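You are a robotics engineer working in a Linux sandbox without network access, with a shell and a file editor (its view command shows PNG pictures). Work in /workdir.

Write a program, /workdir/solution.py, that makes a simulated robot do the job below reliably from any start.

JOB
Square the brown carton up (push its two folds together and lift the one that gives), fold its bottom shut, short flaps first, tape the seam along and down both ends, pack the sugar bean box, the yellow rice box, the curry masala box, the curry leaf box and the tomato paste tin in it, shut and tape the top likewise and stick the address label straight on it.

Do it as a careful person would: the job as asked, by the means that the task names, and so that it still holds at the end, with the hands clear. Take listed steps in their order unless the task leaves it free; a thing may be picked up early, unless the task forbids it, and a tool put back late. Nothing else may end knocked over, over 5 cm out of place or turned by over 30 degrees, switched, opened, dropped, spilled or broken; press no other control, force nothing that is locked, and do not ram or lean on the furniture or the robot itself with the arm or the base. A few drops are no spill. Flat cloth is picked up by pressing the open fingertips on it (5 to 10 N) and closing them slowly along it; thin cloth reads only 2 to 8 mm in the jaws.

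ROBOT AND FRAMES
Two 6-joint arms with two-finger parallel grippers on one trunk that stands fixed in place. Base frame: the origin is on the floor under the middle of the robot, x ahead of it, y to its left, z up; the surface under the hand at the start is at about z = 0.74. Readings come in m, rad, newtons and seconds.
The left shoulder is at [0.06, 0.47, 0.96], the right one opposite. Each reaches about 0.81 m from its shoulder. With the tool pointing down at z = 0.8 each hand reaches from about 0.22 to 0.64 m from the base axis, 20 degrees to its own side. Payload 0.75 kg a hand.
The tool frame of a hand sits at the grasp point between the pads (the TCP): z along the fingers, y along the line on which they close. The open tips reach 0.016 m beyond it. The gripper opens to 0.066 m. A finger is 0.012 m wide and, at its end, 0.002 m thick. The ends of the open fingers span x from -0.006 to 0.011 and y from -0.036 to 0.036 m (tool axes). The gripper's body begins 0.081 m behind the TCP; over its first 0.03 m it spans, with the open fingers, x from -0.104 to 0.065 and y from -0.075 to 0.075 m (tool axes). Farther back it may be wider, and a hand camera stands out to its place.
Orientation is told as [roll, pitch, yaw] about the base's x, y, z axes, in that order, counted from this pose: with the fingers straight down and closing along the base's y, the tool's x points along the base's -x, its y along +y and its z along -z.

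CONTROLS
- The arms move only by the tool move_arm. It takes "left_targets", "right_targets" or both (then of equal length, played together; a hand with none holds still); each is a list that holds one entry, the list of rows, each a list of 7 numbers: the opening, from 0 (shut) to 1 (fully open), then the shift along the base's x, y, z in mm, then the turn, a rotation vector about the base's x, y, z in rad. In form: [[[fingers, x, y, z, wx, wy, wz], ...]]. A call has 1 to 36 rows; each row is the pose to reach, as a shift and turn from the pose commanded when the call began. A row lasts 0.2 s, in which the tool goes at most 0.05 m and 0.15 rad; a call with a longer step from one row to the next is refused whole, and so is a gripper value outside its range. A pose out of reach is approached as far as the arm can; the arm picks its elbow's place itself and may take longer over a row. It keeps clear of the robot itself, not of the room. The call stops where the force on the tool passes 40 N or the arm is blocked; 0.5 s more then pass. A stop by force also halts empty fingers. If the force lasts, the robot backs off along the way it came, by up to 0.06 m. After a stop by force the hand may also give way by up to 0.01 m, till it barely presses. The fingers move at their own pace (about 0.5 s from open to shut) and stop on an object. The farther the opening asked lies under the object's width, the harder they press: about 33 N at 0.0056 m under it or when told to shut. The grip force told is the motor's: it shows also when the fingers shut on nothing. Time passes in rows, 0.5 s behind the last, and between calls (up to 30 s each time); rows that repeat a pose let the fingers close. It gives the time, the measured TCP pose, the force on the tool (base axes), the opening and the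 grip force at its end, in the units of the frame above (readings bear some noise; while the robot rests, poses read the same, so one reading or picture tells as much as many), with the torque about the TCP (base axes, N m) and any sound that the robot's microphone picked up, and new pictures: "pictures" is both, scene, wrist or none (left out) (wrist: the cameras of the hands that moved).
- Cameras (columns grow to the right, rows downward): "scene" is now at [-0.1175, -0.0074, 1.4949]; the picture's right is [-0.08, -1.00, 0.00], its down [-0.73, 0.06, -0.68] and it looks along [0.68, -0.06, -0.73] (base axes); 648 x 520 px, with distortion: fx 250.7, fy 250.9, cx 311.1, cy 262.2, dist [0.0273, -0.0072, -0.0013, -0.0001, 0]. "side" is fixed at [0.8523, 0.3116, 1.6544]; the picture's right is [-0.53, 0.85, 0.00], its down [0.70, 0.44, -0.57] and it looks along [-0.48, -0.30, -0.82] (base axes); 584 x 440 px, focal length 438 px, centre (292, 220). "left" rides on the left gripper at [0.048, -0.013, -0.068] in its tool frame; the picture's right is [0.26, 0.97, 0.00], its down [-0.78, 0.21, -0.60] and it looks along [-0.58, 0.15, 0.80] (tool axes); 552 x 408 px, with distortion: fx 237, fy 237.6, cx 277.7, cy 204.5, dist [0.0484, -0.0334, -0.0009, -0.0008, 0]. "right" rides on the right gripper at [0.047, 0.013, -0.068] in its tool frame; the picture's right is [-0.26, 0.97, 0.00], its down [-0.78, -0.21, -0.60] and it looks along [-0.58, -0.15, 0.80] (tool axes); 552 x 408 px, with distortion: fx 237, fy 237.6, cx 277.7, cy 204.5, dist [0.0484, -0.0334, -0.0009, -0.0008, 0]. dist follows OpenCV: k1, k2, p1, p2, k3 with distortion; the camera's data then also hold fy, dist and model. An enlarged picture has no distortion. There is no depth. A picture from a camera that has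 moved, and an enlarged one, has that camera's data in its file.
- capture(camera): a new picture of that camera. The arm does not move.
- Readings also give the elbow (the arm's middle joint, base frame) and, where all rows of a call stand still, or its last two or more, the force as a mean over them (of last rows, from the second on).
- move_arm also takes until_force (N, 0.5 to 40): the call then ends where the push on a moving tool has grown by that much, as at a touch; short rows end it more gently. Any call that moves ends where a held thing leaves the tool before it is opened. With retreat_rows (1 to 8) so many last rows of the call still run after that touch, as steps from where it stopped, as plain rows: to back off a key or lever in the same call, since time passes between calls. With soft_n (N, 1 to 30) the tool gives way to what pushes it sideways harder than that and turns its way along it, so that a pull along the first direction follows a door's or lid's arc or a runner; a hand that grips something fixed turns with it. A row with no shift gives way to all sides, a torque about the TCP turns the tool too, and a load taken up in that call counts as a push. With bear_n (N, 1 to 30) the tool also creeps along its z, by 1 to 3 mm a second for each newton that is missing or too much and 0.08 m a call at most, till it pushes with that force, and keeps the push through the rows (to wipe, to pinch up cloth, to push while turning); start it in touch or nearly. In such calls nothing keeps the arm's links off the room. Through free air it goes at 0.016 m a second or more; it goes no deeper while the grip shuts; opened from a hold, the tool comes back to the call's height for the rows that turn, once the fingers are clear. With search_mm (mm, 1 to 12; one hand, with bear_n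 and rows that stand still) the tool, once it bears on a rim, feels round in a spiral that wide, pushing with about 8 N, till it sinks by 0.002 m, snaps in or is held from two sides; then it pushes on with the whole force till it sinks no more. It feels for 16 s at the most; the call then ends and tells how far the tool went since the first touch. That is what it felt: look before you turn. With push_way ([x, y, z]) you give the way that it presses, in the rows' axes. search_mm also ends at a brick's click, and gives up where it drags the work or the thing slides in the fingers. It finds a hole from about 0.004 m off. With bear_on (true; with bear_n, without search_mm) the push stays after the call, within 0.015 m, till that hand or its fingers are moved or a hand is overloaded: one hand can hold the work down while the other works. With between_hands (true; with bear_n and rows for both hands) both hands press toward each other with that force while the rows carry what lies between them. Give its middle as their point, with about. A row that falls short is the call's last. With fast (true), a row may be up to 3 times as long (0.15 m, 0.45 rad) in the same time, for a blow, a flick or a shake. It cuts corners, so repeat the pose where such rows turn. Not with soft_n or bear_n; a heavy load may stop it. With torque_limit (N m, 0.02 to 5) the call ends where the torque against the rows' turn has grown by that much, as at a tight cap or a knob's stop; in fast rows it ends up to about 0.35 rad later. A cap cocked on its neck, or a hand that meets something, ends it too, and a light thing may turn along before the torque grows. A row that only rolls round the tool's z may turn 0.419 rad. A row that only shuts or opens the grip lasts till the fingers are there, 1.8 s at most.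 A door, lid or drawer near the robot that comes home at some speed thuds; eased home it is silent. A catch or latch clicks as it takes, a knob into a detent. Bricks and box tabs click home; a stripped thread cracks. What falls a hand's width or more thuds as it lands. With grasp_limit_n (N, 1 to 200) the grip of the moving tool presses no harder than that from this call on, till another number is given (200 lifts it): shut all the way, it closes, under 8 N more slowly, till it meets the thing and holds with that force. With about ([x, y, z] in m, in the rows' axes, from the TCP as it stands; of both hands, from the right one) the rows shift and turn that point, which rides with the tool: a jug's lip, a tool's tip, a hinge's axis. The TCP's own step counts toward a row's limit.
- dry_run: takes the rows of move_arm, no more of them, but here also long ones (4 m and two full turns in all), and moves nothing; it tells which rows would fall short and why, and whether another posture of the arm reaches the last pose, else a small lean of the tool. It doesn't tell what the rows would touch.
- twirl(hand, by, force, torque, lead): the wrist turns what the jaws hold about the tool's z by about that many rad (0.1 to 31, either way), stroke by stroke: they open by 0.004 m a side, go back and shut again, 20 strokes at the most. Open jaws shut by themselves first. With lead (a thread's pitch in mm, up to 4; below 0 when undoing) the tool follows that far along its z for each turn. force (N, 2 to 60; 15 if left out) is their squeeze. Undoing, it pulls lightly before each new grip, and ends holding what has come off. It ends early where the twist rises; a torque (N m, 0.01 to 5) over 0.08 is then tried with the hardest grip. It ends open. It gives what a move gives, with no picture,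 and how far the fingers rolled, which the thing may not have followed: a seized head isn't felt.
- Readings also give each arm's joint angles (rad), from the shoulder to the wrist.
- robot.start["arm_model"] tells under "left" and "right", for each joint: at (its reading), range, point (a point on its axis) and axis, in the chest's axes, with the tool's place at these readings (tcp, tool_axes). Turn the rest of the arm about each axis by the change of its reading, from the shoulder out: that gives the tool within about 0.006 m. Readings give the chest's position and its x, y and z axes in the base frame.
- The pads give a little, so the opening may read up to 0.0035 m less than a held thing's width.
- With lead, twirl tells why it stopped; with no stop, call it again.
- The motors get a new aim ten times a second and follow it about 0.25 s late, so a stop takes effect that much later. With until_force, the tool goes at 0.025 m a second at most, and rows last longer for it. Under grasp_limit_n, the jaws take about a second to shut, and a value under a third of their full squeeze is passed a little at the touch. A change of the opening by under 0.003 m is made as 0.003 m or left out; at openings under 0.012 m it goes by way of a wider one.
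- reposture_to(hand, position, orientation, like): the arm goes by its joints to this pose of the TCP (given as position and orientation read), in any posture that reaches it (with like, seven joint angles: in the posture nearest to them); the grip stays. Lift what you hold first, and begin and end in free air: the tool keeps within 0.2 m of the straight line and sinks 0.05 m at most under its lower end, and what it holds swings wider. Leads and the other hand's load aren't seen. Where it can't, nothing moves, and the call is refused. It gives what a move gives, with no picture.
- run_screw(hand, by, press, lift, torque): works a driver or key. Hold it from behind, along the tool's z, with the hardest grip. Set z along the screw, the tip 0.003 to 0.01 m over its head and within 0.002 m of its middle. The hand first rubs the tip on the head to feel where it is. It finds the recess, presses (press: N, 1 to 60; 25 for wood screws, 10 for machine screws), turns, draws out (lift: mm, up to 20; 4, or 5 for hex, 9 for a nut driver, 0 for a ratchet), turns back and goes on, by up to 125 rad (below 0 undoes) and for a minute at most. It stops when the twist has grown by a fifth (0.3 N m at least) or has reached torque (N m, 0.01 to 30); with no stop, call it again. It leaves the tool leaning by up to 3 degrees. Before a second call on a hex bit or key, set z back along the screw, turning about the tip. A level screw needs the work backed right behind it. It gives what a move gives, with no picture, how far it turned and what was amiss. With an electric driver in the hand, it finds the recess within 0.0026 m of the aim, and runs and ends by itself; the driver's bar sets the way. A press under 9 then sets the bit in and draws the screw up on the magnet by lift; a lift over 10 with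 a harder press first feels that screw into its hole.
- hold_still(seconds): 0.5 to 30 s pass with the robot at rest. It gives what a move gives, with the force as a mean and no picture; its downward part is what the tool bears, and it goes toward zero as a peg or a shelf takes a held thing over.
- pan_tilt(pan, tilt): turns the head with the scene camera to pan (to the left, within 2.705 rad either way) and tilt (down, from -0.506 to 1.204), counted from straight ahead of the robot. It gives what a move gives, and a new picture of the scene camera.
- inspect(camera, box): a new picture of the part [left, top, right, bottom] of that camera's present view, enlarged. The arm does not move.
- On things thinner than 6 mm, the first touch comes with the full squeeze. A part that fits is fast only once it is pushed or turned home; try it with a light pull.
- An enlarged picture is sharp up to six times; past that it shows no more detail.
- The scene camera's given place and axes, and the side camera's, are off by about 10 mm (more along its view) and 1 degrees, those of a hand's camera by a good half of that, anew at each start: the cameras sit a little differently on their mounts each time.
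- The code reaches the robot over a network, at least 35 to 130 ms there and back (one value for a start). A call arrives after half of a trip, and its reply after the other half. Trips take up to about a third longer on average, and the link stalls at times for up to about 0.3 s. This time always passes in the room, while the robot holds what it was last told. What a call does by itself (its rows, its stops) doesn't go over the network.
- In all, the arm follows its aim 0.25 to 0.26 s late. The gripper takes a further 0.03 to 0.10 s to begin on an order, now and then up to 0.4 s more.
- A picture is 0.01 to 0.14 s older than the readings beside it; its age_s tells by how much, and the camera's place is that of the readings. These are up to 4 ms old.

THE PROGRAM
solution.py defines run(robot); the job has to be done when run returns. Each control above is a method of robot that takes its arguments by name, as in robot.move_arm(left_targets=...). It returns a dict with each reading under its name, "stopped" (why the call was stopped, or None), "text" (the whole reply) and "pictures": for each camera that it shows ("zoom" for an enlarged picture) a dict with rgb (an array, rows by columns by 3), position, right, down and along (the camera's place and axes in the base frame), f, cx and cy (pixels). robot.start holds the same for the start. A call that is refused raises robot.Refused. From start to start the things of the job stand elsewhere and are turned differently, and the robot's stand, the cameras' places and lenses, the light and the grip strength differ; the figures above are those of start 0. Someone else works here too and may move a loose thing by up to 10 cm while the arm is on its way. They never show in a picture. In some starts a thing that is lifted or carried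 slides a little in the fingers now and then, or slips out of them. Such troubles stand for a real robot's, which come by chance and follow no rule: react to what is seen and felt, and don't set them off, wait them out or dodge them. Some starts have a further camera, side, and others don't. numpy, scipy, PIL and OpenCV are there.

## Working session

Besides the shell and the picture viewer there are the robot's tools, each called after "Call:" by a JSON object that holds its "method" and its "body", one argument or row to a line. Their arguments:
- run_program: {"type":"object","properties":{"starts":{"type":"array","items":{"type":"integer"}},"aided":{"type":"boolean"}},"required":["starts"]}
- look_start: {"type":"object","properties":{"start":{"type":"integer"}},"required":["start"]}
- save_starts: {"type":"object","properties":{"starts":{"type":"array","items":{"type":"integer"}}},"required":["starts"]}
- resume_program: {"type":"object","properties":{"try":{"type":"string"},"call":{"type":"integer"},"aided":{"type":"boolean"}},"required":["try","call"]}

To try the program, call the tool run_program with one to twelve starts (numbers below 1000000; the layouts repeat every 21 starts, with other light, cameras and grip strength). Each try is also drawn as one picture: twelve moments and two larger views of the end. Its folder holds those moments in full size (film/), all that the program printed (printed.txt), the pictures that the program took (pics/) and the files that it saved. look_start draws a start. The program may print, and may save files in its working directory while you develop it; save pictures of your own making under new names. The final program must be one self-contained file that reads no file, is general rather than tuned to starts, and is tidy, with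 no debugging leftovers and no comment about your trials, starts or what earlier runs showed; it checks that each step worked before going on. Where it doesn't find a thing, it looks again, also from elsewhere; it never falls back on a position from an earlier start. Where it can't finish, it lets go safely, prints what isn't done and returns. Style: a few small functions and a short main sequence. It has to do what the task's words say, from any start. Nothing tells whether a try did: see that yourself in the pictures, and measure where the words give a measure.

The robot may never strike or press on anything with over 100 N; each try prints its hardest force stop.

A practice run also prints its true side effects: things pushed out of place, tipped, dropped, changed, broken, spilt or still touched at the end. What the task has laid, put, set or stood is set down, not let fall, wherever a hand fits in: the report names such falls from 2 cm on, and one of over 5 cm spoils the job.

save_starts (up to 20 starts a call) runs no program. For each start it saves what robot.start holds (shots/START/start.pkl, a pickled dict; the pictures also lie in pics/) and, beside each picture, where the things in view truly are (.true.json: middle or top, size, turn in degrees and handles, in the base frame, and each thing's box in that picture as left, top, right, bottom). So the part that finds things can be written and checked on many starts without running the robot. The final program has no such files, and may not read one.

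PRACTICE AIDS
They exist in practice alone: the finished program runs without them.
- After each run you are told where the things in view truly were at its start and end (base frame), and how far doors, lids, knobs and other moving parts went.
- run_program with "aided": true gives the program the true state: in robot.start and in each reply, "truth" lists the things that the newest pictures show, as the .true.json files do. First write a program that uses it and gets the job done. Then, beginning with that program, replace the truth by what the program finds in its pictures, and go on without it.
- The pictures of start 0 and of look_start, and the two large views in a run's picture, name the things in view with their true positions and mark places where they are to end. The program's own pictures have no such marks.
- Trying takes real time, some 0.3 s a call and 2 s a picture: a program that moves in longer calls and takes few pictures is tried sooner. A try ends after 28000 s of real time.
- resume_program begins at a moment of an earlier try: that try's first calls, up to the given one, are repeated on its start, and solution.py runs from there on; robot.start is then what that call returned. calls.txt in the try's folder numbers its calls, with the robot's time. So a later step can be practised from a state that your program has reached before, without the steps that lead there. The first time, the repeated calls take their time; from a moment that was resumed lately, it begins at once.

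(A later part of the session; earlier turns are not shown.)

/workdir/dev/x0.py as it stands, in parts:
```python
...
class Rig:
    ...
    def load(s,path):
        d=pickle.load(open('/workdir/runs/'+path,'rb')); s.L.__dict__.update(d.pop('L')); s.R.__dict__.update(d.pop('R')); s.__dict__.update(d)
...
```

```bash
cd /workdir && wc -l dev/*.py && cat dev/core.py
```

```text
   41 dev/box.py
  383 dev/core.py
   59 dev/dbg.py
   15 dev/e1.py
   13 dev/e10.py
   19 dev/e11.py
    9 dev/e12.py
   14 dev/e13.py
   20 dev/e14.py
    8 dev/e15.py
   12 dev/e16.py
   20 dev/e2.py
   27 dev/e3.py
   26 dev/e4.py
   20 dev/e5.py
   16 dev/e6.py
   21 dev/e7.py
   17 dev/e8.py
   21 dev/e9.py
   17 dev/gun.py
   19 dev/kin0.py
  134 dev/x0.py
  931 total
import cv2
import numpy as np
from scipy.optimize import least_squares
from scipy.spatial.transform import Rotation

X, Y, Z = np.eye(3)
TABLE = 0.74
DOWN = np.diag([-1.0, 1.0, -1.0])
ROW_TIME = 0.2
JOINT_LIMITS = np.array([[-3.05, 3.05], [-1.81, 1.22], [0.04, 3.10], [-3.05, 3.05], [-1.83, 2.19], [-3.05, 3.05]])
JOINT_STIFFNESS = np.array([250.0, 270.0, 250.0, 80.0, 120.0, 60.0])


class Failed(Exception):
    """A step of the job could not be done."""


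# ---------------------------------------------------------------- geometry

def vec(*values):
    return np.array(values, float)


def norm(v):
    return float(np.linalg.norm(v))


def unit(v):
    return np.asarray(v, float) / np.linalg.norm(v)


def turn(rotation_vector):
    return Rotation.from_rotvec(rotation_vector).as_matrix()


def rot(axis, degrees):
    return turn(unit(axis) * np.radians(degrees))


def rotvec(R):
    return Rotation.from_matrix(R).as_rotvec()


def tool(along, closing):
    """Tool axes with the fingers pointing along one direction and closing along another."""
    z = unit(along)
    y = unit(closing - np.dot(closing, z) * z)
    return np.column_stack([np.cross(y, z), y, z])


def about_y(a):
    c, s = np.cos(a), np.sin(a)
    return np.array([[c, 0, s], [0, 1, 0], [-s, 0, c]])


def about_z(a):
    c, s = np.cos(a), np.sin(a)
    return np.array([[c, -s, 0], [s, c, 0], [0, 0, 1]])


def wrap(a, period=2 * np.pi):
    return (a + period / 2) % period - period / 2


# ---------------------------------------------------------------- arms

def chain(side, q):
    """Tool position and axes, and the points and axes of the six joints (side: 1 right, -1 left)."""
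    shoulder = vec(0.06, -0.47 * side, 0.96)
    upper = about_z(side * q[0]) @ about_y(q[1])
    elbow = shoulder + upper @ vec(0.0595, 0, 0.3)
    fore = upper @ about_y(q[2])
    wrist = elbow + 0.3 * fore[:, 2]
    hand = fore @ about_z(side * q[3]) @ about_y(q[4])
    points = np.array([shoulder, shoulder, elbow, wrist, wrist, wrist])
    axes = np.array([side * Z, upper[:, 1], upper[:, 1], side * fore[:, 2], hand[:, 1], side * hand[:, 2]])
    return wrist + 0.1998 * hand[:, 2], hand @ about_z(side * q[5]), points, axes


def joints_for(side, p, R, near=None):
    """Joint angles for a tool pose; of the two wrist postures, the one nearer to the given angles."""
    d = p - 0.1998 * R[:, 2] - vec(0.06, -0.47 * side, 0.96)
    upper, offset = np.hypot(0.0595, 0.3), np.arctan2(0.0595, 0.3)
    waist = np.arctan2(d[1], d[0])
    bend = np.arccos(np.clip((d @ d - upper ** 2 - 0.09) / (0.6 * upper), -1, 1))
    lean = np.arctan2(np.hypot(d[0], d[1]), d[2]) - np.arctan2(0.3 * np.sin(bend), upper + 0.3 * np.cos(bend))
    M = (about_z(waist) @ about_y(lean + bend)).T @ R
    options = [vec(side * waist, lean - offset, bend + offset, side * np.arctan2(f * M[1, 2], f * M[0, 2]),
                   f * np.arccos(np.clip(M[2, 2], -1, 1)), side * np.arctan2(f * M[2, 1], -f * M[2, 0]))
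               for f in (1, -1)]
    if near is None:
        return options[0]
    return min((near + wrap(q - near) for q in options), key=lambda q: norm(q - near))


def joint_margin(q):
    """How far (rad) a posture is from joint limits and from a stretched elbow."""
    return min((q - JOINT_LIMITS[:, 0]).min(), (JOINT_LIMITS[:, 1] - q).min(), q[2] - 0.35)


def follow(side, poses, q):
    """Joint angles along straight lines through the poses from posture q, and the margin of that way."""
    way, worst = [q], joint_margin(q)
    for p1, R1 in poses:
        p0, R0 = chain(side, q)[:2]
        spin = rotvec(R1 @ R0.T)
        count = int(max(norm(p1 - p0) / 0.03, norm(spin) / 0.12)) + 1
        for t in np.arange(1, count + 1) / count:
            last, q = q, joints_for(side, p0 + t * (p1 - p0), turn(t * spin) @ R0, q)
            worst = min(worst, joint_margin(q), 0.6 - np.abs(q - last).max())
        way.append(q)
    return way[1:], worst


def posture(side, poses):
    """The wrist posture at the first pose from which all the poses are best reached, and its margin."""
    q = joints_for(side, *poses[0])
    options = [q, wrap(q * [1, 1, 1, 1, -1, 1] + [0, 0, 0, np.pi, 0, np.pi])]
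    margins = [follow(side, poses, q)[1] for q in options]
    best = int(np.argmax([min(m, 0.3) - 0.01 * np.abs(q[[3, 5]]).sum() for m, q in zip(margins, options)]))
    return options[best], margins[best]


class Arm:
    """One arm, with a model of how far its soft joints trail their command."""

    def __init__(self, name, side):
        self.name, self.side = name, side
        self.grip = 1.0
        self.offset = np.zeros(6)
        self.way = np.zeros(6)
        self.trim = np.zeros(6)
        self.load = (0.0, np.zeros(3))
        self.friction = vec(0.003, 0.018, 0.0075, 0.002, 0.003, 0.003)
        self.sag = vec(0, 0.0031, 0.0012, 0.012, 0.006, 0)
        self.doubt = [np.diag([(0.4 * f) ** 2, (0.3 * s) ** 2]) for f, s in zip(self.friction, self.sag)]

    def read(self, reply):
        n = self.name
        self.read_p = vec(*reply[n + '_position'])
        self.read_R = Rotation.from_euler('xyz', reply[n + '_orientation']).as_matrix() @ DOWN
        coarse = np.delete(vec(*reply[n + '_joint angles']), 2)
        fine = joints_for(self.side, self.read_p, self.read_R, coarse)
        self.q = (fine if np.abs(fine - coarse).max() < 0.008 else coarse) + self.offset
        self.p, self.R = chain(self.side, self.q)[:2]
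        self.force = vec(*reply[n + '_contact_force'])
        self.width = reply[n + '_gripper_width']

    def terms(self, q, way):
        """Per joint: friction term, own weight's torque, and the give under what the hand carries."""
        p, R, points, axes = chain(self.side, q)

        def torque(weight, at):
            return np.einsum('ij,ij->i', axes, np.cross(at - points, weight * Z))

        own = (torque(3.9, points[2]) * [1, 1, 0, 0, 0, 0]
               + torque(9.8, (points[2] + points[3]) / 2) * [1, 1, 1, 0, 0, 0] + torque(8.8, p - 0.12 * R[:, 2]))
        carried = torque(self.load[0], p + R @ self.load[1])
        drag = way * vec(1, 0.62 + 0.06 * abs(own[1] + carried[1]), 1, 1, 1, 1)
        return drag, own, carried / JOINT_STIFFNESS

    def lead(self, q, way):
        """How far the command has to lie beyond the joint angles wanted."""
        drag, own, give = self.terms(q, way)
        return self.friction * drag + self.sag * own + give

    def command(self, q, way):
        return chain(self.side, q - self.offset + self.lead(q, way) + self.trim)[:2]

    def observed_lead(self):
        return joints_for(self.side, *self.sent, self.q) + self.offset - self.q

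    def learn(self, moved):
        """Refine the joint model after a move through free air."""
        miss = self.observed_lead() - self.lead(self.q, self.way)
        drag, own, _ = self.terms(self.q, self.way)
        for i in np.flatnonzero(moved & (np.abs(miss) < 0.025)):
            h = vec(drag[i], own[i])
            gain = self.doubt[i] @ h / (h @ self.doubt[i] @ h + 0.003 ** 2)
            self.friction[i] += gain[0] * miss[i]
            self.sag[i] += gain[1] * miss[i]
            self.doubt[i] = self.doubt[i] - np.outer(gain, h @ self.doubt[i])

    def aim_at(self, q):
        self.aim_q = q
        self.aim_p, self.aim_R = chain(self.side, q)[:2]

    def resume_from_reading(self):
        """After a stop the command is not told; take it from where the arm rests."""
        self.way, self.trim = np.zeros(6), np.zeros(6)
        self.aim_at(self.q)
        self.sent = self.command(self.q, self.way)


def lay_rows(paths, speed, spin, by_joints):
    """Cut each arm's waypoints (position, axes, grip; None keeps a value) into rows of joint angles and grip."""
    now = {a: (a.aim_p, a.aim_R, a.grip, a.aim_q) for a in paths}
    rows = {a: [] for a in paths}
    for k in range(max(map(len, paths.values()))):
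        goal, count = {}, 1.0
        for a, path in paths.items():
            given = tuple(path[min(k, len(path) - 1)]) + (None, None)
            p, R, grip = (old if new is None else new for new, old in zip(given[:3], now[a]))
            q = joints_for(a.side, p, R, None if by_joints else now[a][3])
            goal[a] = (p, R, grip, q)
            count = max(count, norm(p - now[a][0]) / speed / ROW_TIME, norm(rotvec(R @ now[a][1].T)) / spin / ROW_TIME,
                        np.abs(q - now[a][3]).max() / spin / ROW_TIME if by_joints else 0)
        count = int(np.ceil(count - 1e-6))
        for a in paths:
            (p0, R0, _, q0), (p1, R1, grip, q1) = now[a], goal[a]
            q = q0
            for t in np.arange(1, count + 1) / count:
                q = q0 + t * (q1 - q0) if by_joints else joints_for(
                    a.side, p0 + t * (p1 - p0), turn(t * rotvec(R1 @ R0.T)) @ R0, q)
                rows[a].append((q, grip))
            now[a] = (p1, R1, grip, q)
    return rows


class Rig:
    """The robot: both arms and the cameras."""

    def __init__(self, robot):
        self.robot = robot
        self.left, self.right = Arm('left', -1), Arm('right', 1)
        self.arms = (self.left, self.right)
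        self.note(robot.start)

    def note(self, reply):
        if 'left_position' in reply:
            for arm in self.arms:
                arm.read(reply)
        return reply

    def call(self, name, **arguments):
        return self.note(getattr(self.robot, name)(**arguments))

    def anchor(self, arm, p=None, R=None, like=None):
        """Go to an absolute pose in free air, so that the command is known exactly."""
        q = joints_for(arm.side, arm.aim_p if p is None else p, arm.aim_R if R is None else R,
                       arm.q if like is None else like)
        arm.way, arm.trim = np.zeros(6), np.zeros(6)
        p, R = arm.command(q, arm.way)
        self.call('reposture_to', hand=arm.name, position=p.tolist(), like=np.insert(q, 2, 0).tolist(),
                  orientation=Rotation.from_matrix(R @ DOWN).as_euler('xyz').tolist())
        arm.sent = (p, R)
        arm.aim_at(q)

    def play(self, rows, **options):
        """Send rows of (joint angles, grip, friction way); False if the robot stopped them."""
        poses = {a: [a.sent] for a in rows}
        plan = {a: [] for a in rows}
        for k in range(len(next(iter(rows.values())))):
            goal = {a: a.command(rows[a][k][0], rows[a][k][2]) for a in rows}
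            parts = int(max(max(norm(goal[a][0] - poses[a][-1][0]) / 0.049,
                                norm(rotvec(goal[a][1] @ poses[a][-1][1].T)) / 0.148) for a in rows)) + 1
            for a in rows:
                (p0, R0), (p1, R1) = poses[a][-1], goal[a]
                for t in np.arange(1, parts + 1) / parts:
                    poses[a].append((p0 + t * (p1 - p0), turn(t * rotvec(R1 @ R0.T)) @ R0))
                    plan[a].append((poses[a][-1], rows[a][k]))
        total = len(next(iter(plan.values())))
        for part in np.array_split(np.arange(total), -(-total // 36)):
            targets = {a.name + '_targets': [[[float(plan[a][k][1][1]), *(1000 * (plan[a][k][0][0] - a.sent[0])).tolist(),
                                               *rotvec(plan[a][k][0][1] @ a.sent[1].T).tolist()] for k in part]]
                       for a in rows}
            reply = self.call('move_arm', **targets, **options)
            for a in rows:
                a.sent, (q, a.grip, a.way) = plan[a][part[-1]]
                a.aim_at(q)
            if reply['stopped'] or 'out of reach' in reply['text']:
                for a in rows:
                    a.resume_from_reading()
                return False
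        return True

    def move(self, paths, speed=0.2, spin=0.7, hold=0, free=False, by_joints=False, **options):
        """Move the arms through their waypoints together; free says that they touch nothing at the end."""
        rows, travel = {}, {}
        for arm, laid in lay_rows(paths, speed, spin, by_joints).items():
            q0, way, run = arm.aim_q, arm.way, np.zeros(6)
            rows[arm] = []
            for q, grip in laid + laid[-1:] * hold:
                step = q - q0
                run = np.where(step * run < 0, step, run + step)
                q0, way = q, np.clip(way + step / 0.0015, -1, 1)
                rows[arm].append((q, grip, way))
            travel[arm] = np.abs(run) > 0.03
            if free:
                arm.trim = np.zeros(6)
        done = self.play(rows, **options)
        if done and free:
            for arm in paths:
                arm.learn(travel[arm])
        return done

    def go(self, arm, p=None, R=None, grip=None, **options):
        return self.move({arm: [(p, R, grip)]}, **options)

    def shift(self, arm, d, **options):
        return self.go(arm, arm.aim_p + d, **options)

    def glide(self, arm, p, R, like=None):
        """Through free air: straight where the wrist allows it, else by the joints."""
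        (q,), margin = follow(arm.side, [(p, R)], arm.aim_q)
        if margin > 0.05 and (like is None or norm(q - like) < 0.1):
            if not self.go(arm, p, R, speed=0.25, free=True):
                raise Failed(f'the {arm.name} hand was stopped on its way')
        else:
            self.anchor(arm, p, R, posture(arm.side, [(p, R)])[0] if like is None else like)

    def reach(self, arm, poses, grip=None, height=1.08):
        """Travel above everything to the first of the poses, in a posture that suits them all."""
        p, R = poses[0]
        above = vec(p[0], p[1], max(height, p[2]))
        q, margin = posture(arm.side, poses)
        if margin < 0:
            raise Failed(f'the {arm.name} hand cannot reach {np.round(p, 2)}')
        if arm.aim_p[2] < height - 0.01:
            self.glide(arm, vec(arm.aim_p[0], arm.aim_p[1], height), arm.aim_R)
        if grip is not None and grip != arm.grip:
            self.go(arm, grip=grip)
        high = joints_for(arm.side, above, R, q)
        self.glide(arm, above, R, high if joint_margin(high) > 0.05 else None)
        self.glide(arm, p, R, q)

    def settle(self, *arms, within=0.0015, tries=2):
        """In free air, take out what is left of the joints' lag."""
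        for _ in range(tries):
            rows = {}
            for a in arms:
                if norm(a.aim_p - a.p) > within or norm(rotvec(a.aim_R @ a.R.T)) > 8 * within:
                    error = a.aim_q - a.q
                    way = np.where(np.abs(error) > 0.0015, np.sign(error), a.way)
                    seen = a.observed_lead() - a.lead(a.q, a.way)
                    a.trim = np.where(way * a.way > 0, seen, 0.3 * seen).clip(-0.03, 0.03)
                    rows[a] = [(a.aim_q, a.grip, way)] * 2
            if rows:
                self.play(rows)


# ---------------------------------------------------------------- cameras

def camera_axes(pic):
    return np.column_stack([pic['right'], pic['down'], pic['along']])


def moved_camera(pic, shift, rotation):
    R = turn(rotation)
    return dict(pic, position=pic['position'] + shift, right=R @ pic['right'], down=R @ pic['down'],
                along=R @ pic['along'])


def project(pic, points):
    d = (np.asarray(points, float) - pic['position']) @ camera_axes(pic)
    depth = np.maximum(d[..., 2], 1e-3)
    x, y = d[..., 0] / depth, d[..., 1] / depth
    if 'dist' in pic:
        k1, k2, p1, p2, k3 = pic['dist']
        r = np.minimum(x * x + y * y, 2.6)
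        s = 1 + r * (k1 + r * (k2 + r * k3))
        x, y = x * s + 2 * p1 * x * y + p2 * (r + 2 * x * x), y * s + p1 * (r + 2 * y * y) + 2 * p2 * x * y
    return np.stack([pic['cx'] + pic['f'] * x, pic['cy'] + pic.get('fy', pic['f']) * y], -1)


def rays(pic, pixels):
    K = np.array([[pic['f'], 0, pic['cx']], [0, pic.get('fy', pic['f']), pic['cy']], [0, 0, 1.0]])
    xy = cv2.undistortPoints(np.asarray(pixels, float).reshape(-1, 1, 2), K,
                             np.asarray(pic.get('dist', np.zeros(5)), float)).reshape(-1, 2)
    d = np.c_[xy, np.ones(len(xy))] @ camera_axes(pic).T
    return (d / np.linalg.norm(d, axis=1)[:, None]).reshape(np.shape(pixels)[:-1] + (3,))


def on_level(pic, pixels, z):
    d = rays(pic, pixels)
    return pic['position'] + d * ((z - pic['position'][2]) / d[..., 2])[..., None]


def sample(image, pixels):
    pixels = np.asarray(pixels, np.float32)
    grid = pixels.reshape(-1, pixels.shape[-2], 2) - np.float32(0.5)
    return cv2.remap(image, grid[..., 0], grid[..., 1], cv2.INTER_LINEAR).reshape(pixels.shape[:-1] + image.shape[2:])
```

```bash
cd /workdir && cat dev/dbg.py dev/gun.py dev/box.py dev/e9.py dev/e7.py b.sh l.sh mont.py
```

```text
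# ---- development helpers
import pickle, os
np.set_printoptions(precision=4, suppress=True, linewidth=200)
_log=open('log.txt','w',buffering=1)
def log(*a): print(*a,file=_log)
class DRig(Rig):
    def __init__(s,robot,ck=None):
        s.T={}; s.n=0; s.cams=robot.start['pictures'] ; s.k={}
        Rig.__init__(s,robot)
        if ck:
            d=pickle.load(open('/workdir/runs/'+ck+'.pkl','rb'))
            s.left.__dict__.update(d.pop('left')); s.right.__dict__.update(d.pop('right')); s.__dict__.update(d)
    def note(s,r):
        s.last=r; s.t=r.get('t',getattr(s,'t',0))
        for t in r.get('truth') or []: s.T[t['name'].replace('brown carton ','')]=t
        if r.get('stopped'): log(f'[{s.n}]  STOP',r['stopped'][:130])
        extra=[l for l in r['text'].split('\n') if not l.startswith(('left_','right_','t:','chest','head','left joints','right joints','stop')) and 'times; it' not in l and l and l!='taken']
        if extra: log(f'[{s.n}]  text:',str(extra)[:300])
        return Rig.note(s,r)
    def call(s,name,**kw):
        s.n+=1; return Rig.call(s,name,**kw)
    def show(s,tag='',*hs):
        for h in hs or s.arms:
            log(f'[{s.n}] {tag} {h.name[0]} p{np.round(h.p,3)} dp{np.round((h.p-h.aim_p)*1000).astype(int)} dR{np.round(np.degrees(rotvec(h.R@h.aim_R.T)),1)} f{np.round(h.force).astype(int)} w{h.width} q{np.round(h.q,1)}')
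    def snap(s,cam,box=None):
        r=s.call('inspect',camera=cam,box=[int(b) for b in box]) if box else s.call('capture',camera=cam)
        return r['pictures']['zoom' if box else cam]
    def zoom(s,cam,p,half):
        c=s.cams[cam]; u,v=project(c,p); H,W=c['rgb'].shape[:2]; a=c['f']*half/((p-c['position'])@c['along']); b=a*H/W
        return s.snap(cam,[max(0,u-a),max(0,v-b),min(W,u+a),min(H,v+b)])
    def ang(s,tag=''):
        sh=lambda n:''.join(w[0] if w!='back' else 'k' for w in n.split()[2:])
        log(f'[{s.n}]',tag,' '.join(sorted(f"{sh(t['name'])}={t['now']:.1f}" for t in s.last.get('truth',[]) if 'now' in t)),*[(t['centre'],t['yaw'],t['tilt']) for t in s.last.get('truth',[]) if t['name']=='brown carton'])
    def thing(s,name):
        t=[t for t in s.last.get('truth',[]) if name in t['name']]
        log(f'[{s.n}]',[{k:v for k,v in a.items() if k!='name'} for a in t])
    def save(s):
        d=dict(s.__dict__); d.pop('robot'); d.pop('last'); d.pop('arms'); d['left']=s.left.__dict__; d['right']=s.right.__dict__
        pickle.dump(d,open(f'ck{s.n}.pkl','wb')); log('checkpoint',s.n)
def rectify(c,o,a,b,na,nb,step):
    A,B=np.meshgrid(np.arange(-na,na+1)*step,np.arange(-nb,nb+1)*step)
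    return sample(c['rgb'],project(c,o+A[...,None]*a+B[...,None]*b))
def park(g):
    for h in g.arms: g.anchor(h,vec(.33,-.42*h.side,1.05),DOWN)
def flat_truth(g):
    c=g.T['brown carton']; a=np.radians(c['yaw']); u=vec(np.cos(a),np.sin(a),0); C=vec(*c['centre']); C[2]=TABLE
    return C,u,np.cross(Z,u)
def hand_zoom(g,arm,p,half):
    c=g.k.get('cam'+arm.name)
    if c is None:
        pic=g.snap(arm.name); c=g.k['cam'+arm.name]=(pic,arm.p.copy(),arm.R.copy())
    pic,p0,R0=c; q=p0+R0@arm.R.T@(p-arm.p); u,v=project(pic,q); a=pic['f']*half/((q-pic['position'])@pic['along']); b=a*.74
    return g.snap(arm.name,[max(0,u-a),max(0,v-b),min(552,u+a),min(408,v+b)])
def cam_pose(g,arm,target,direction,dist,up=Z):
    if 'cam'+arm.name not in g.k: g.k['cam'+arm.name]=(g.snap(arm.name),arm.p.copy(),arm.R.copy())
    c,p0,R0=g.k['cam'+arm.name]
    A=R0.T@camera_axes(c); t=R0.T@(c['position']-p0)
    z=unit(direction); y=unit(-up+np.dot(up,z)*z); Rc=np.column_stack([np.cross(y,z),y,z])
    R=Rc@A.T; return target-dist*z-R@t,R
ROLLER=vec(.232,-.036,0)
def gun_truth(g):
    t=g.T['red tape gun']; a=np.radians(t['yaw']); d=vec(np.cos(a),np.sin(a),0)
    return vec(*t['handles'][0])+d*.005,np.column_stack([d,np.cross(Z,d),Z])
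def take_gun(g,beta,at,flip=1,deep=.006):
    R=g.right; H,G=gun_truth(g); d,e,s=G.T; b=np.radians(beta)
    Rt=tool(-Z*np.cos(b)+d*np.sin(b),flip*e); p=H+d*at-Z*deep
    g.anchor(R,p+Z*.12,Rt); g.go(R,p+Z*.05,free=True); g.go(R,p,speed=.08,free=True); g.show('at',R)
    g.go(R,grip=0,hold=4); g.show('shut',R); g.k['home']=(p,Rt)
    g.k['A']=R.R.T@G; g.k['t']=R.R.T@(H+G@ROLLER-R.p)
def gun_pose(g,roller,m,alpha):
    a=np.radians(alpha); d=-Z*np.cos(a)-m*np.sin(a); e=-m*np.cos(a)+Z*np.sin(a)
    Rt=np.column_stack([d,e,np.cross(d,e)])@g.k['A'].T
    return roller-Rt@g.k['t'],Rt
def gun_state(g,tag=''):
    t=g.T['red tape gun']; R=g.right; G=R.R@g.k['A']; H=R.p+R.R@g.k['t']-G@ROLLER
    log(tag,'handle',(G.T@(vec(*t['handles'][0])-H)*1000).round(),'centre',(G.T@(vec(*t['centre'])-H)*1000).round(),'tilt',t['tilt'],'f',R.force.round(),'w',R.width)
def box_truth(g,snap=True):
    if snap: g.snap('scene')
    T={t['name'].replace('brown carton ',''):t for t in g.last['truth']}
    if 'back wall' in T:
        t=T['back wall']; c=vec(*t['centre']); b=unit(t['axis']); u=vec(*t['pivot'])-c; u=unit(u-b*(u@b)); w=np.cross(u,b)
        if 'brown carton' in T:
            if w@(c-vec(*T['brown carton']['centre']))<0: w=-w
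            return (c+vec(*T['brown carton']['centre']))/2,u,w,b
        return c-.085*w,u,w,b
    for n,s in (('left wall',1),('right wall',-1)):
        if n in T:
            t=T[n]; c=vec(*t['centre']); b=unit(t['axis']); w=s*(vec(*t['pivot'])-c); w=unit(w-b*(w@b)); u=np.cross(b,w)
            return c+s*.12*u,u,w,b
    raise Failed(str(list(T)))
def best_roll(arm,p,along,closing,up=None):
    c=[tool(along,s*closing) for s in (1,-1)]
    if up is not None: return max(c,key=lambda R:-R[:,0]@up)
    return min(c,key=lambda R:norm(joints_for(arm.side,p,R,arm.aim_q)-arm.aim_q))
def clamp_turn(g,O,half,axis,w0,degrees,O1,lift,at=None,tau=35,yaw=0,grip=0,sq=.02):
    """Press both hands on the walls at O -/+ half*axis (left, right), turn about axis, set down at O1."""
    L,R=g.arms; at=O if at is None else at; c=np.cross(axis,w0); t=np.radians(tau); sg={L:1,R:-1}
    Rs={a:best_roll(a,at,sg[a]*axis*np.cos(t)-w0*np.sin(t),c,up=w0) for a in g.arms}
    pos=lambda a,gap:at-sg[a]*axis*(half+gap)-.016*Rs[a][:,2]
    gap=0
    def at_(f,h):
        Q=rot(Z,yaw*f)@rot(axis,degrees*f); o=O+(O1-O)*f; o[2]=h
        return {a:(o+Q@(pos(a,gap)-O),Q@Rs[a]) for a in g.arms},Q@axis
    for a in g.arms: g.reach(a,[(pos(a,.03),Rs[a])]+[at_(f,O[2]+lift)[0][a] for f in (0,.25,.5,.75,1)],grip)
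    g.move({a:[(pos(a,.008),)] for a in g.arms},speed=.05,free=True); gap=.0
    lag=lambda ax:sum(sg[a]*(a.aim_p-a.p)@ax for a in g.arms)
    for k in range(6):
        g.move({a:[(pos(a,gap),)] for a in g.arms},speed=.04); log('lag',gap,round(lag(axis),4),L.force,R.force)
        if lag(axis)>sq-.003: break
        gap-=min(.006,(sq-lag(axis))/2)
    n=int(abs(degrees)/30+.5) or 1
    steps=[[(0,O[2]+lift*.6)]]+[[((k+j/3)/n,max(O[2]+lift*(.6+.4*min(1,(k+j/3))),0)) for j in (1,2,3)] for k in range(n)]+[[(1,O1[2])]]
    for st in steps:
        P=[at_(*s)[0] for s in st]; ax=at_(*st[-1])[1]
        g.move({a:[p[a] for p in P] for a in g.arms},speed=.1,spin=.5); l=lag(ax); gap+=max(-.004,(l-sq)/3)
        o,u,w,b=box_truth(g); log('turn',st[-1],'lag',round(l,4),o.round(3),u.round(2),b.round(2),L.q.round(1),R.q.round(1))
    g.move({a:[(a.aim_p-sg[a]*ax*.04,)] for a in g.arms},speed=.06)
def run(robot):
    g=DRig(robot,'010_start11/ck27'); L,R=g.arms
    C,u,n=flat_truth(g)
    hinge=C+u*.12+Z*.0035; RR=R.aim_R
    tip0=R.p+.016*R.R[:,2]
    t0=np.radians(9.1); off=tip0-(hinge+.17*(u*np.cos(t0)+Z*np.sin(t0)))
    def at(th,r=.17,inn=0):
        t=np.radians(th); return hinge+r*(u*np.cos(t)+Z*np.sin(t))+off-u*inn-.016*RR[:,2]
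    look=lambda tag:(g.zoom('scene',C+u*.02+Z*.08,.3),g.ang(tag),g.show(tag,R))
    g.move({R:[(at(15,inn=.008),),(at(22,inn=.006),),(at(30,.168,inn=.005),),(at(40,.167,.003),),(at(50,.166),)]},speed=.04)
    tip=L.p+.016*L.R[:,2]; RL=tool(-Z+u*.9,-u)
    g.go(L,tip+u*.004+Z*.008-.016*RL[:,2],RL,spin=.3); look(50); g.show('',L)
    def arc(a,b,r=.166): g.move({R:[(at(t,r),) for t in np.linspace(a,b,int(abs(a-b)/8)+2)[1:]]},speed=.06)
    arc(50,75); look(75)
    arc(75,90,.16); look(90); g.show('',L)
    g.go(L,L.aim_p-u*.08+Z*.1); g.go(L,vec(.33,.42,1.05),DOWN); look('free')
    g.save()
    arc(90,120,.162); look(120); g.save()
    arc(120,90,.17); look(90)
    arc(90,70,.17); look(70)
    arc(70,50,.17); look(50)
def run(robot):
    g=DRig(robot); L,R=g.arms; park(g)
    C,u,n=flat_truth(g)
    lf=C-u*.122; rf=C+u*.292
    RL=tool(-Z+u*.5,-u); RR=tool(-Z-u*.5,-u)
    tl=lambda p:p-.016*RL[:,2]; tr=lambda p:p-.016*RR[:,2]
    g.move({L:[(tl(lf-u*.015+Z*.12),RL,0),(tl(lf-u*.015+Z*.03),)],R:[(tr(rf+u*.015+Z*.12),RR,0),(tr(rf+u*.015+Z*.03),)]},free=True)
    g.move({L:[(tl(lf-u*.015-Z*.007),)],R:[(tr(rf+u*.012),)]},speed=.05); g.show('down')
    pl,pr=[vec(*h.aim_p[:2],h.p[2]) for h in (L,R)]
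    g.move({L:[(pl+Z*.002,)],R:[(pr+Z*.002,)]}); g.save()
    for hl,hr in ((.0015,.008),(.0015,.0095),(.0015,.0065),(.003,.008)):
        g.move({L:[(pl+Z*hl,)],R:[(pr+Z*hr,)]},speed=.05); g.settle(L,R,within=.001)
        for k in range(12):
            d=.006 if k<1 else .002
            g.move({L:[(L.aim_p+u*d+Z*(pl[2]+hl-L.p[2]),)],R:[(R.aim_p-u*d+Z*(pr[2]+hr-R.p[2]),)]},speed=.03)
            if min(-L.force@u,R.force@u)>20: break
        g.show(f'push {hl} {hr} {k}'); g.zoom('scene',rf,.06); g.ang()
        for k in range(3):
            g.shift(R,Z*.007-u*.001,speed=.03); g.snap('scene'); g.ang(f'{R.force} {R.p[2]-pr[2]:.4f}')
        if g.T['left wall']['now']>4: g.save(); break
        g.shift(R,-Z*.02,speed=.03); g.move({L:[(pl+Z*hl,)],R:[(pr+Z*hr,)]},speed=.05)
#!/bin/bash
cat /workdir/dev/core.py /workdir/dev/dbg.py "$@" > /workdir/solution.py && python3 -m py_compile /workdir/solution.py
#!/bin/bash
d=$(ls -dt /workdir/runs/* | head -1); echo $d $(date +%H:%M); cut -c1-${1:-170} $d/log.txt
import sys,glob,cv2,numpy as np,os
# mont.py run pattern cols width
run=sorted(glob.glob('/workdir/runs/*'),key=os.path.getmtime)[-1] if sys.argv[1]=='last' else glob.glob('/workdir/runs/'+sys.argv[1]+'*')[0]
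fs=[]
for pat in sys.argv[2].split(','): fs+=sorted(glob.glob(run+'/'+(pat if '/' in pat else 'pics/'+pat)+('' if pat.endswith('g') else '*.png')))
cols=int(sys.argv[3]) if len(sys.argv)>3 else 3; W=int(sys.argv[4]) if len(sys.argv)>4 else 480; H=int(W*.78)
ims=[]
if os.path.exists('/workdir/tmp/m.png'): os.remove('/workdir/tmp/m.png')
for f in fs:
    im=cv2.imread(f)
    if os.environ.get('UP') and os.path.exists(f[:-4]+'.json'):
        import json; c=json.load(open(f[:-4]+'.json')); c=c.get('camera',c) if isinstance(c.get('camera'),dict) else c
        a=np.degrees(np.arctan2(c['right'][2],-c['down'][2]))
        if abs(a)>8 and abs(c['along'][2])<.9: im=cv2.warpAffine(im,cv2.getRotationMatrix2D((im.shape[1]/2,im.shape[0]/2),a,1),im.shape[1::-1])
    k=min(W/im.shape[1],H/im.shape[0]); im=cv2.resize(im,None,fx=k,fy=k,interpolation=cv2.INTER_AREA)
    g=np.clip(110/max(im.mean(),1),1,1.8); im=np.clip(255*(im/255.)**(1/g**.8),0,255).astype(np.uint8)
    c=np.zeros((H,W,3),np.uint8); c[:im.shape[0],:im.shape[1]]=im[:H,:W]
    cv2.putText(c,os.path.basename(f)[:-4],(3,14),0,.5,(0,255,255),1); ims.append(c)
while len(ims)%cols: ims.append(np.zeros((H,W,3),np.uint8))
cv2.imwrite('/workdir/tmp/m.png',np.vstack([np.hstack(ims[i:i+cols]) for i in range(0,len(ims),cols)])); print(run,len(fs))
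```

```bash
cd /workdir && cat tmp/ana3.py | head -80; ls runs; python3 - <<'E'
import pickle,json
d=pickle.load(open('shots/0/start.pkl','rb'))
print(d.keys())
import numpy as np
for j in d['arm_model']['right']['joints'] if 'joints' in d['arm_model']['right'] else d['arm_model']['right'].items(): print(j)
t=json.load(open('shots/0/pics/000_scene.true.json'))
for x in t['things']: print(x)
E
```

```text
from ana1 import *
from scipy.optimize import least_squares
def brown(rgb):
    f=cv2.GaussianBlur(rgb.astype(np.float32),(0,0),.7); return (f[...,0]-f[...,2]), f.sum(2)/3
def outline(T):
    c=T['brown carton']; a=np.radians(c['yaw']); u=vec(np.cos(a),np.sin(a),0); n=np.cross(Z,u); C=vec(*c['centre']); C[2]=.74
    return C,u,n
def segs():
    S=[]
    for s in(1,-1):
        S+=[((-.115,s*.1365,.004),(.045,s*.1365,.004),(0,s,0)),((.06,s*.1365,.013),(.285,s*.1365,.013),(0,s,0))]
    S+=[((-.1215,-.045,.005),(-.1215,.045,.005),(-1,0,0)),((.2915,-.045,.012),(.2915,.045,.012),(1,0,0))]
    for s in(1,-1):
        S+=[((-.118,s*.06,.005),(-.118,s*.13,.005),(-1,0,0)),((.288,s*.06,.012),(.288,s*.13,.012),(1,0,0))]
    return S
def moved(c,x):
    R=turn(x[3:]); return dict(c,position=c['position']+x[:3],right=R@c['right'],down=R@c['down'],along=R@c['along'])
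def fitcam(c,T):
    C,u,n=outline(T); B=np.array([u,n,Z]); P=[];N=[]
    for a,b,o in segs():
        a,b,o=map(np.array,(a,b,o)); k=int(np.linalg.norm(b-a)/.005)
        P+=[C+(a+(b-a)*t)@B for t in np.linspace(0,1,k)]; N+=[np.cross(Z,o)@B]*k
    P,N=np.array(P),np.array(N); img,lum=brown(c['rgb']); x=np.zeros(6); H,W=img.shape
    for rng in (25,15,8,5,3,3):
        cc=moved(c,x); uv=project(cc,P); t=project(cc,P+N*.001)-uv; t/=np.linalg.norm(t,axis=1)[:,None]; nn=np.c_[-t[:,1],t[:,0]]
        s=np.arange(-rng-3,rng+3.1,.5); pts=uv[:,None]+nn[:,None]*s[None,:,None]
        pr=sample(img,pts); lu=sample(lum,pts)
        gr=pr[:,:-4]-pr[:,4:]; gr[(np.minimum(lu[:,:-4],lu[:,4:])<45)]=0; gr[:,:4]=0; gr[:,-4:]=0
        k=gr.argmax(1); i=np.arange(len(k)); ok=(gr[i,k]>18)&(uv>6).all(1)&(uv<[W-6,H-6]).all(1)&(lu[i,np.minimum(k+10,len(s)-1)]>50)
        tg=uv+nn*s[k+2][:,None]
        f=lambda x:np.r_[((project(moved(c,x),P[ok])-tg[ok])*nn[ok]).sum(1),x[:3]/.03,x[3:]/.1]
        r=least_squares(f,x,loss='cauchy',f_scale=max(.7,rng/5)); x=r.x
    return x,ok.sum(),np.median(np.abs(r.fun)),uv[ok]
if __name__=='__main__':
  out={}
  for run in ('005_start11','005_start5'):
    D,T=pickle.load(open(f'/workdir/runs/{run}/D.pkl','rb'))
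    for k,d in enumerate(D):
        if d['pic'] is None: continue
        h='scene' if d['kind']=='scene' else min(('left','right'),key=lambda h:np.linalg.norm(d[h]['p']-d['pic']['position']))
        x,n,e,_=fitcam(d['pic'],T)
        if h=='scene': print(run,'scene',x,n,e); continue
        H=d[h]; tcp=x[:3]+np.cross(x[3:],H['p']-d['pic']['position'])
        out.setdefault((run,h),[]).append((H,d['pic'],x,n,e))
        if run=='005_start5': print(h[0],'tcp',np.round(tcp*1000),'rot',np.round(np.degrees(x[3:]),1),'tool',np.round(np.degrees(H['R'].T@x[3:]),1),n,round(e,2),np.round(H['q'],1))
  pickle.dump(out,open('cal.pkl','wb'))
002_start0
003_start11
004_start11
005_start11
005_start5
006_start11
007_start11
008_start11
009_start11
010_start11
011_start11
012_start11
013_start11
014_start11
015_start11
016_start11
017_start11
018_start11
019_start11
020_start11
021_start11
022_start11
023_start11
024_start11
025_start11
dict_keys(['stopped', 'text', 't', 'left_position', 'left_orientation', 'left_contact_force', 'left_torque', 'left_gripper_width', 'left_grip_force', 'left_joint angles', 'left_elbow', 'right_position', 'right_orientation', 'right_contact_force', 'right_torque', 'right_gripper_width', 'right_grip_force', 'right_joint angles', 'right_elbow', 'chest position', 'chest axes', 'head pan, tilt', 'pictures', 'arm_model'])
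('at', [0.93358, 0.43179, 0.0, 1.07949, 0.00122, 1.64602, 0.93113])
('range', [[-3.05433, 3.05433], [-1.81514, 1.22173], [0.0, 0.0], [0.03491, 3.10669], [-3.05433, 3.05433], [-1.8326, 2.19911], [-3.05433, 3.05433]])
('point', [[0.06, -0.47, -0.0481], [0.06, -0.47, 0.0], [0.06, -0.47, 0.0], [0.1669, -0.3256, 0.2475], [0.2857, -0.1651, 0.2594], [0.3451, -0.0849, 0.2653], [0.344, -0.0862, 0.1606]])
('axis', [[0.0, 0.0, 1.0], [-0.8037, 0.595, 0.0], [0.0, 0.0, 0.0], [-0.8037, 0.595, 0.0], [0.5939, 0.8023, 0.0594], [-0.8038, 0.5949, 0.0011], [-0.0104, -0.0121, -0.9999]])
('slides', [False, False, False, False, False, False, False])
('tcp', [0.3431, -0.0873, 0.0656])
('tool_axes', [[-1.0, -0.0016, 0.0096], [-0.0017, 0.9999, -0.0121], [-0.0096, -0.0121, -0.9999]])
{'name': 'brown carton', 'centre': [0.35, -0.03, 0.742], 'size': [0.24, 0.101, 0.004], 'yaw': -81.0, 'tilt': 0, 'foot_top_z': [0.74, 0.743]}
{'name': 'sugar bean box', 'centre': [0.329, 0.158, 0.761], 'size': [0.11, 0.056, 0.042], 'yaw': 20.0, 'tilt': 0, 'foot_top_z': [0.74, 0.782], 'box': [236, 294, 264, 332]}
{'name': 'brown carton inside', 'top': [0.306, -0.037, 0.828], 'size': [0.228, 0.158], 'yaw': -81.0}
{'name': 'yellow rice box', 'centre': [0.282, 0.334, 0.761], 'size': [0.11, 0.056, 0.042], 'yaw': -127.0, 'tilt': 0, 'foot_top_z': [0.74, 0.782], 'box': [172, 312, 214, 348]}
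{'name': 'curry masala box', 'centre': [0.521, 0.071, 0.755], 'size': [0.085, 0.05, 0.03], 'yaw': 15.0, 'tilt': 0, 'foot_top_z': [0.74, 0.77], 'box': [267, 257, 285, 280]}
{'name': 'curry leaf box', 'centre': [0.45, 0.199, 0.754], 'size': [0.08, 0.046, 0.028], 'yaw': -3.0, 'tilt': 0, 'foot_top_z': [0.74, 0.768], 'box': [232, 275, 250, 297]}
{'name': 'tomato paste tin', 'centre': [0.252, -0.398, 0.759], 'size': [0.054, 0.054, 0.038], 'yaw': -117.0, 'tilt': 0, 'foot_top_z': [0.74, 0.778], 'box': [408, 309, 430, 330]}
{'name': 'address label', 'centre': [0.581, 0.265, 0.815], 'size': [0.076, 0.114, 0.0], 'yaw': -123.0, 'tilt': 0, 'foot_top_z': [0.814, 0.816], 'box': [205, 238, 241, 263]}
{'name': 'brown carton left wall', 'centre': [0.344, 0.005, 0.749], 'moves': 'turns', 'axis': [-0.99, -0.16, 0.0], 'pivot': [0.358, -0.079, 0.75], 'now': 2.0, 'shut_open': [90.0, 0.0], 'box': [269, 290, 323, 324]}
{'name': 'brown carton front bottom flap', 'centre': [0.257, -0.045, 0.742], 'handles': [[0.217, -0.012, 0.742]], 'moves': 'turns', 'axis': [-0.16, 0.99, 0.0], 'pivot': [0.3, -0.038, 0.742], 'now': 0.0, 'shut_open': [90.0, 0.0], 'box': [313, 314, 350, 340]}
{'name': 'brown carton left bottom flap', 'centre': [0.255, -0.01, 0.749], 'handles': [[0.225, -0.042, 0.75]], 'moves': 'turns', 'axis': [0.16, -0.99, 0.03], 'pivot': [0.298, -0.003, 0.749], 'now': 0.0, 'shut_open': [90.0, 0.0], 'box': [275, 312, 329, 343]}
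{'name': 'brown carton back wall', 'centre': [0.378, -0.197, 0.752], 'moves': 'turns', 'axis': [-0.99, -0.16, 0.0], 'pivot': [0.397, -0.316, 0.75], 'now': 178.0, 'shut_open': [90.0, 0.0], 'box': [314, 276, 388, 314]}
{'name': 'brown carton left top flap', 'centre': [0.433, 0.02, 0.749], 'handles': [[0.467, 0.025, 0.749]], 'moves': 'turns', 'axis': [-0.16, 0.99, -0.03], 'pivot': [0.39, 0.013, 0.749], 'now': 0.0, 'shut_open': [90.0, 0.0], 'box': [266, 273, 314, 301]}
{'name': 'brown carton front top flap', 'centre': [0.442, -0.014, 0.742], 'handles': [[0.477, -0.009, 0.742]], 'moves': 'turns', 'axis': [0.16, -0.99, 0.0], 'pivot': [0.4, -0.021, 0.742], 'now': 0.0, 'shut_open': [90.0, 0.0], 'box': [309, 273, 315, 290]}
{'name': 'brown carton back bottom flap', 'centre': [0.285, -0.213, 0.752], 'handles': [[0.257, -0.257, 0.752]], 'moves': 'turns', 'axis': [0.16, -0.99, 0.0], 'pivot': [0.328, -0.206, 0.752], 'now': 0.0, 'shut_open': [90.0, 0.0], 'box': [324, 298, 398, 336]}
{'name': 'brown carton back top flap', 'centre': [0.47, -0.182, 0.752], 'handles': [[0.504, -0.176, 0.752]], 'moves': 'turns', 'axis': [-0.16, 0.99, 0.0], 'pivot': [0.428, -0.189, 0.752], 'now': 0.0, 'shut_open': [90.0, 0.0], 'box': [310, 261, 375, 289]}
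```

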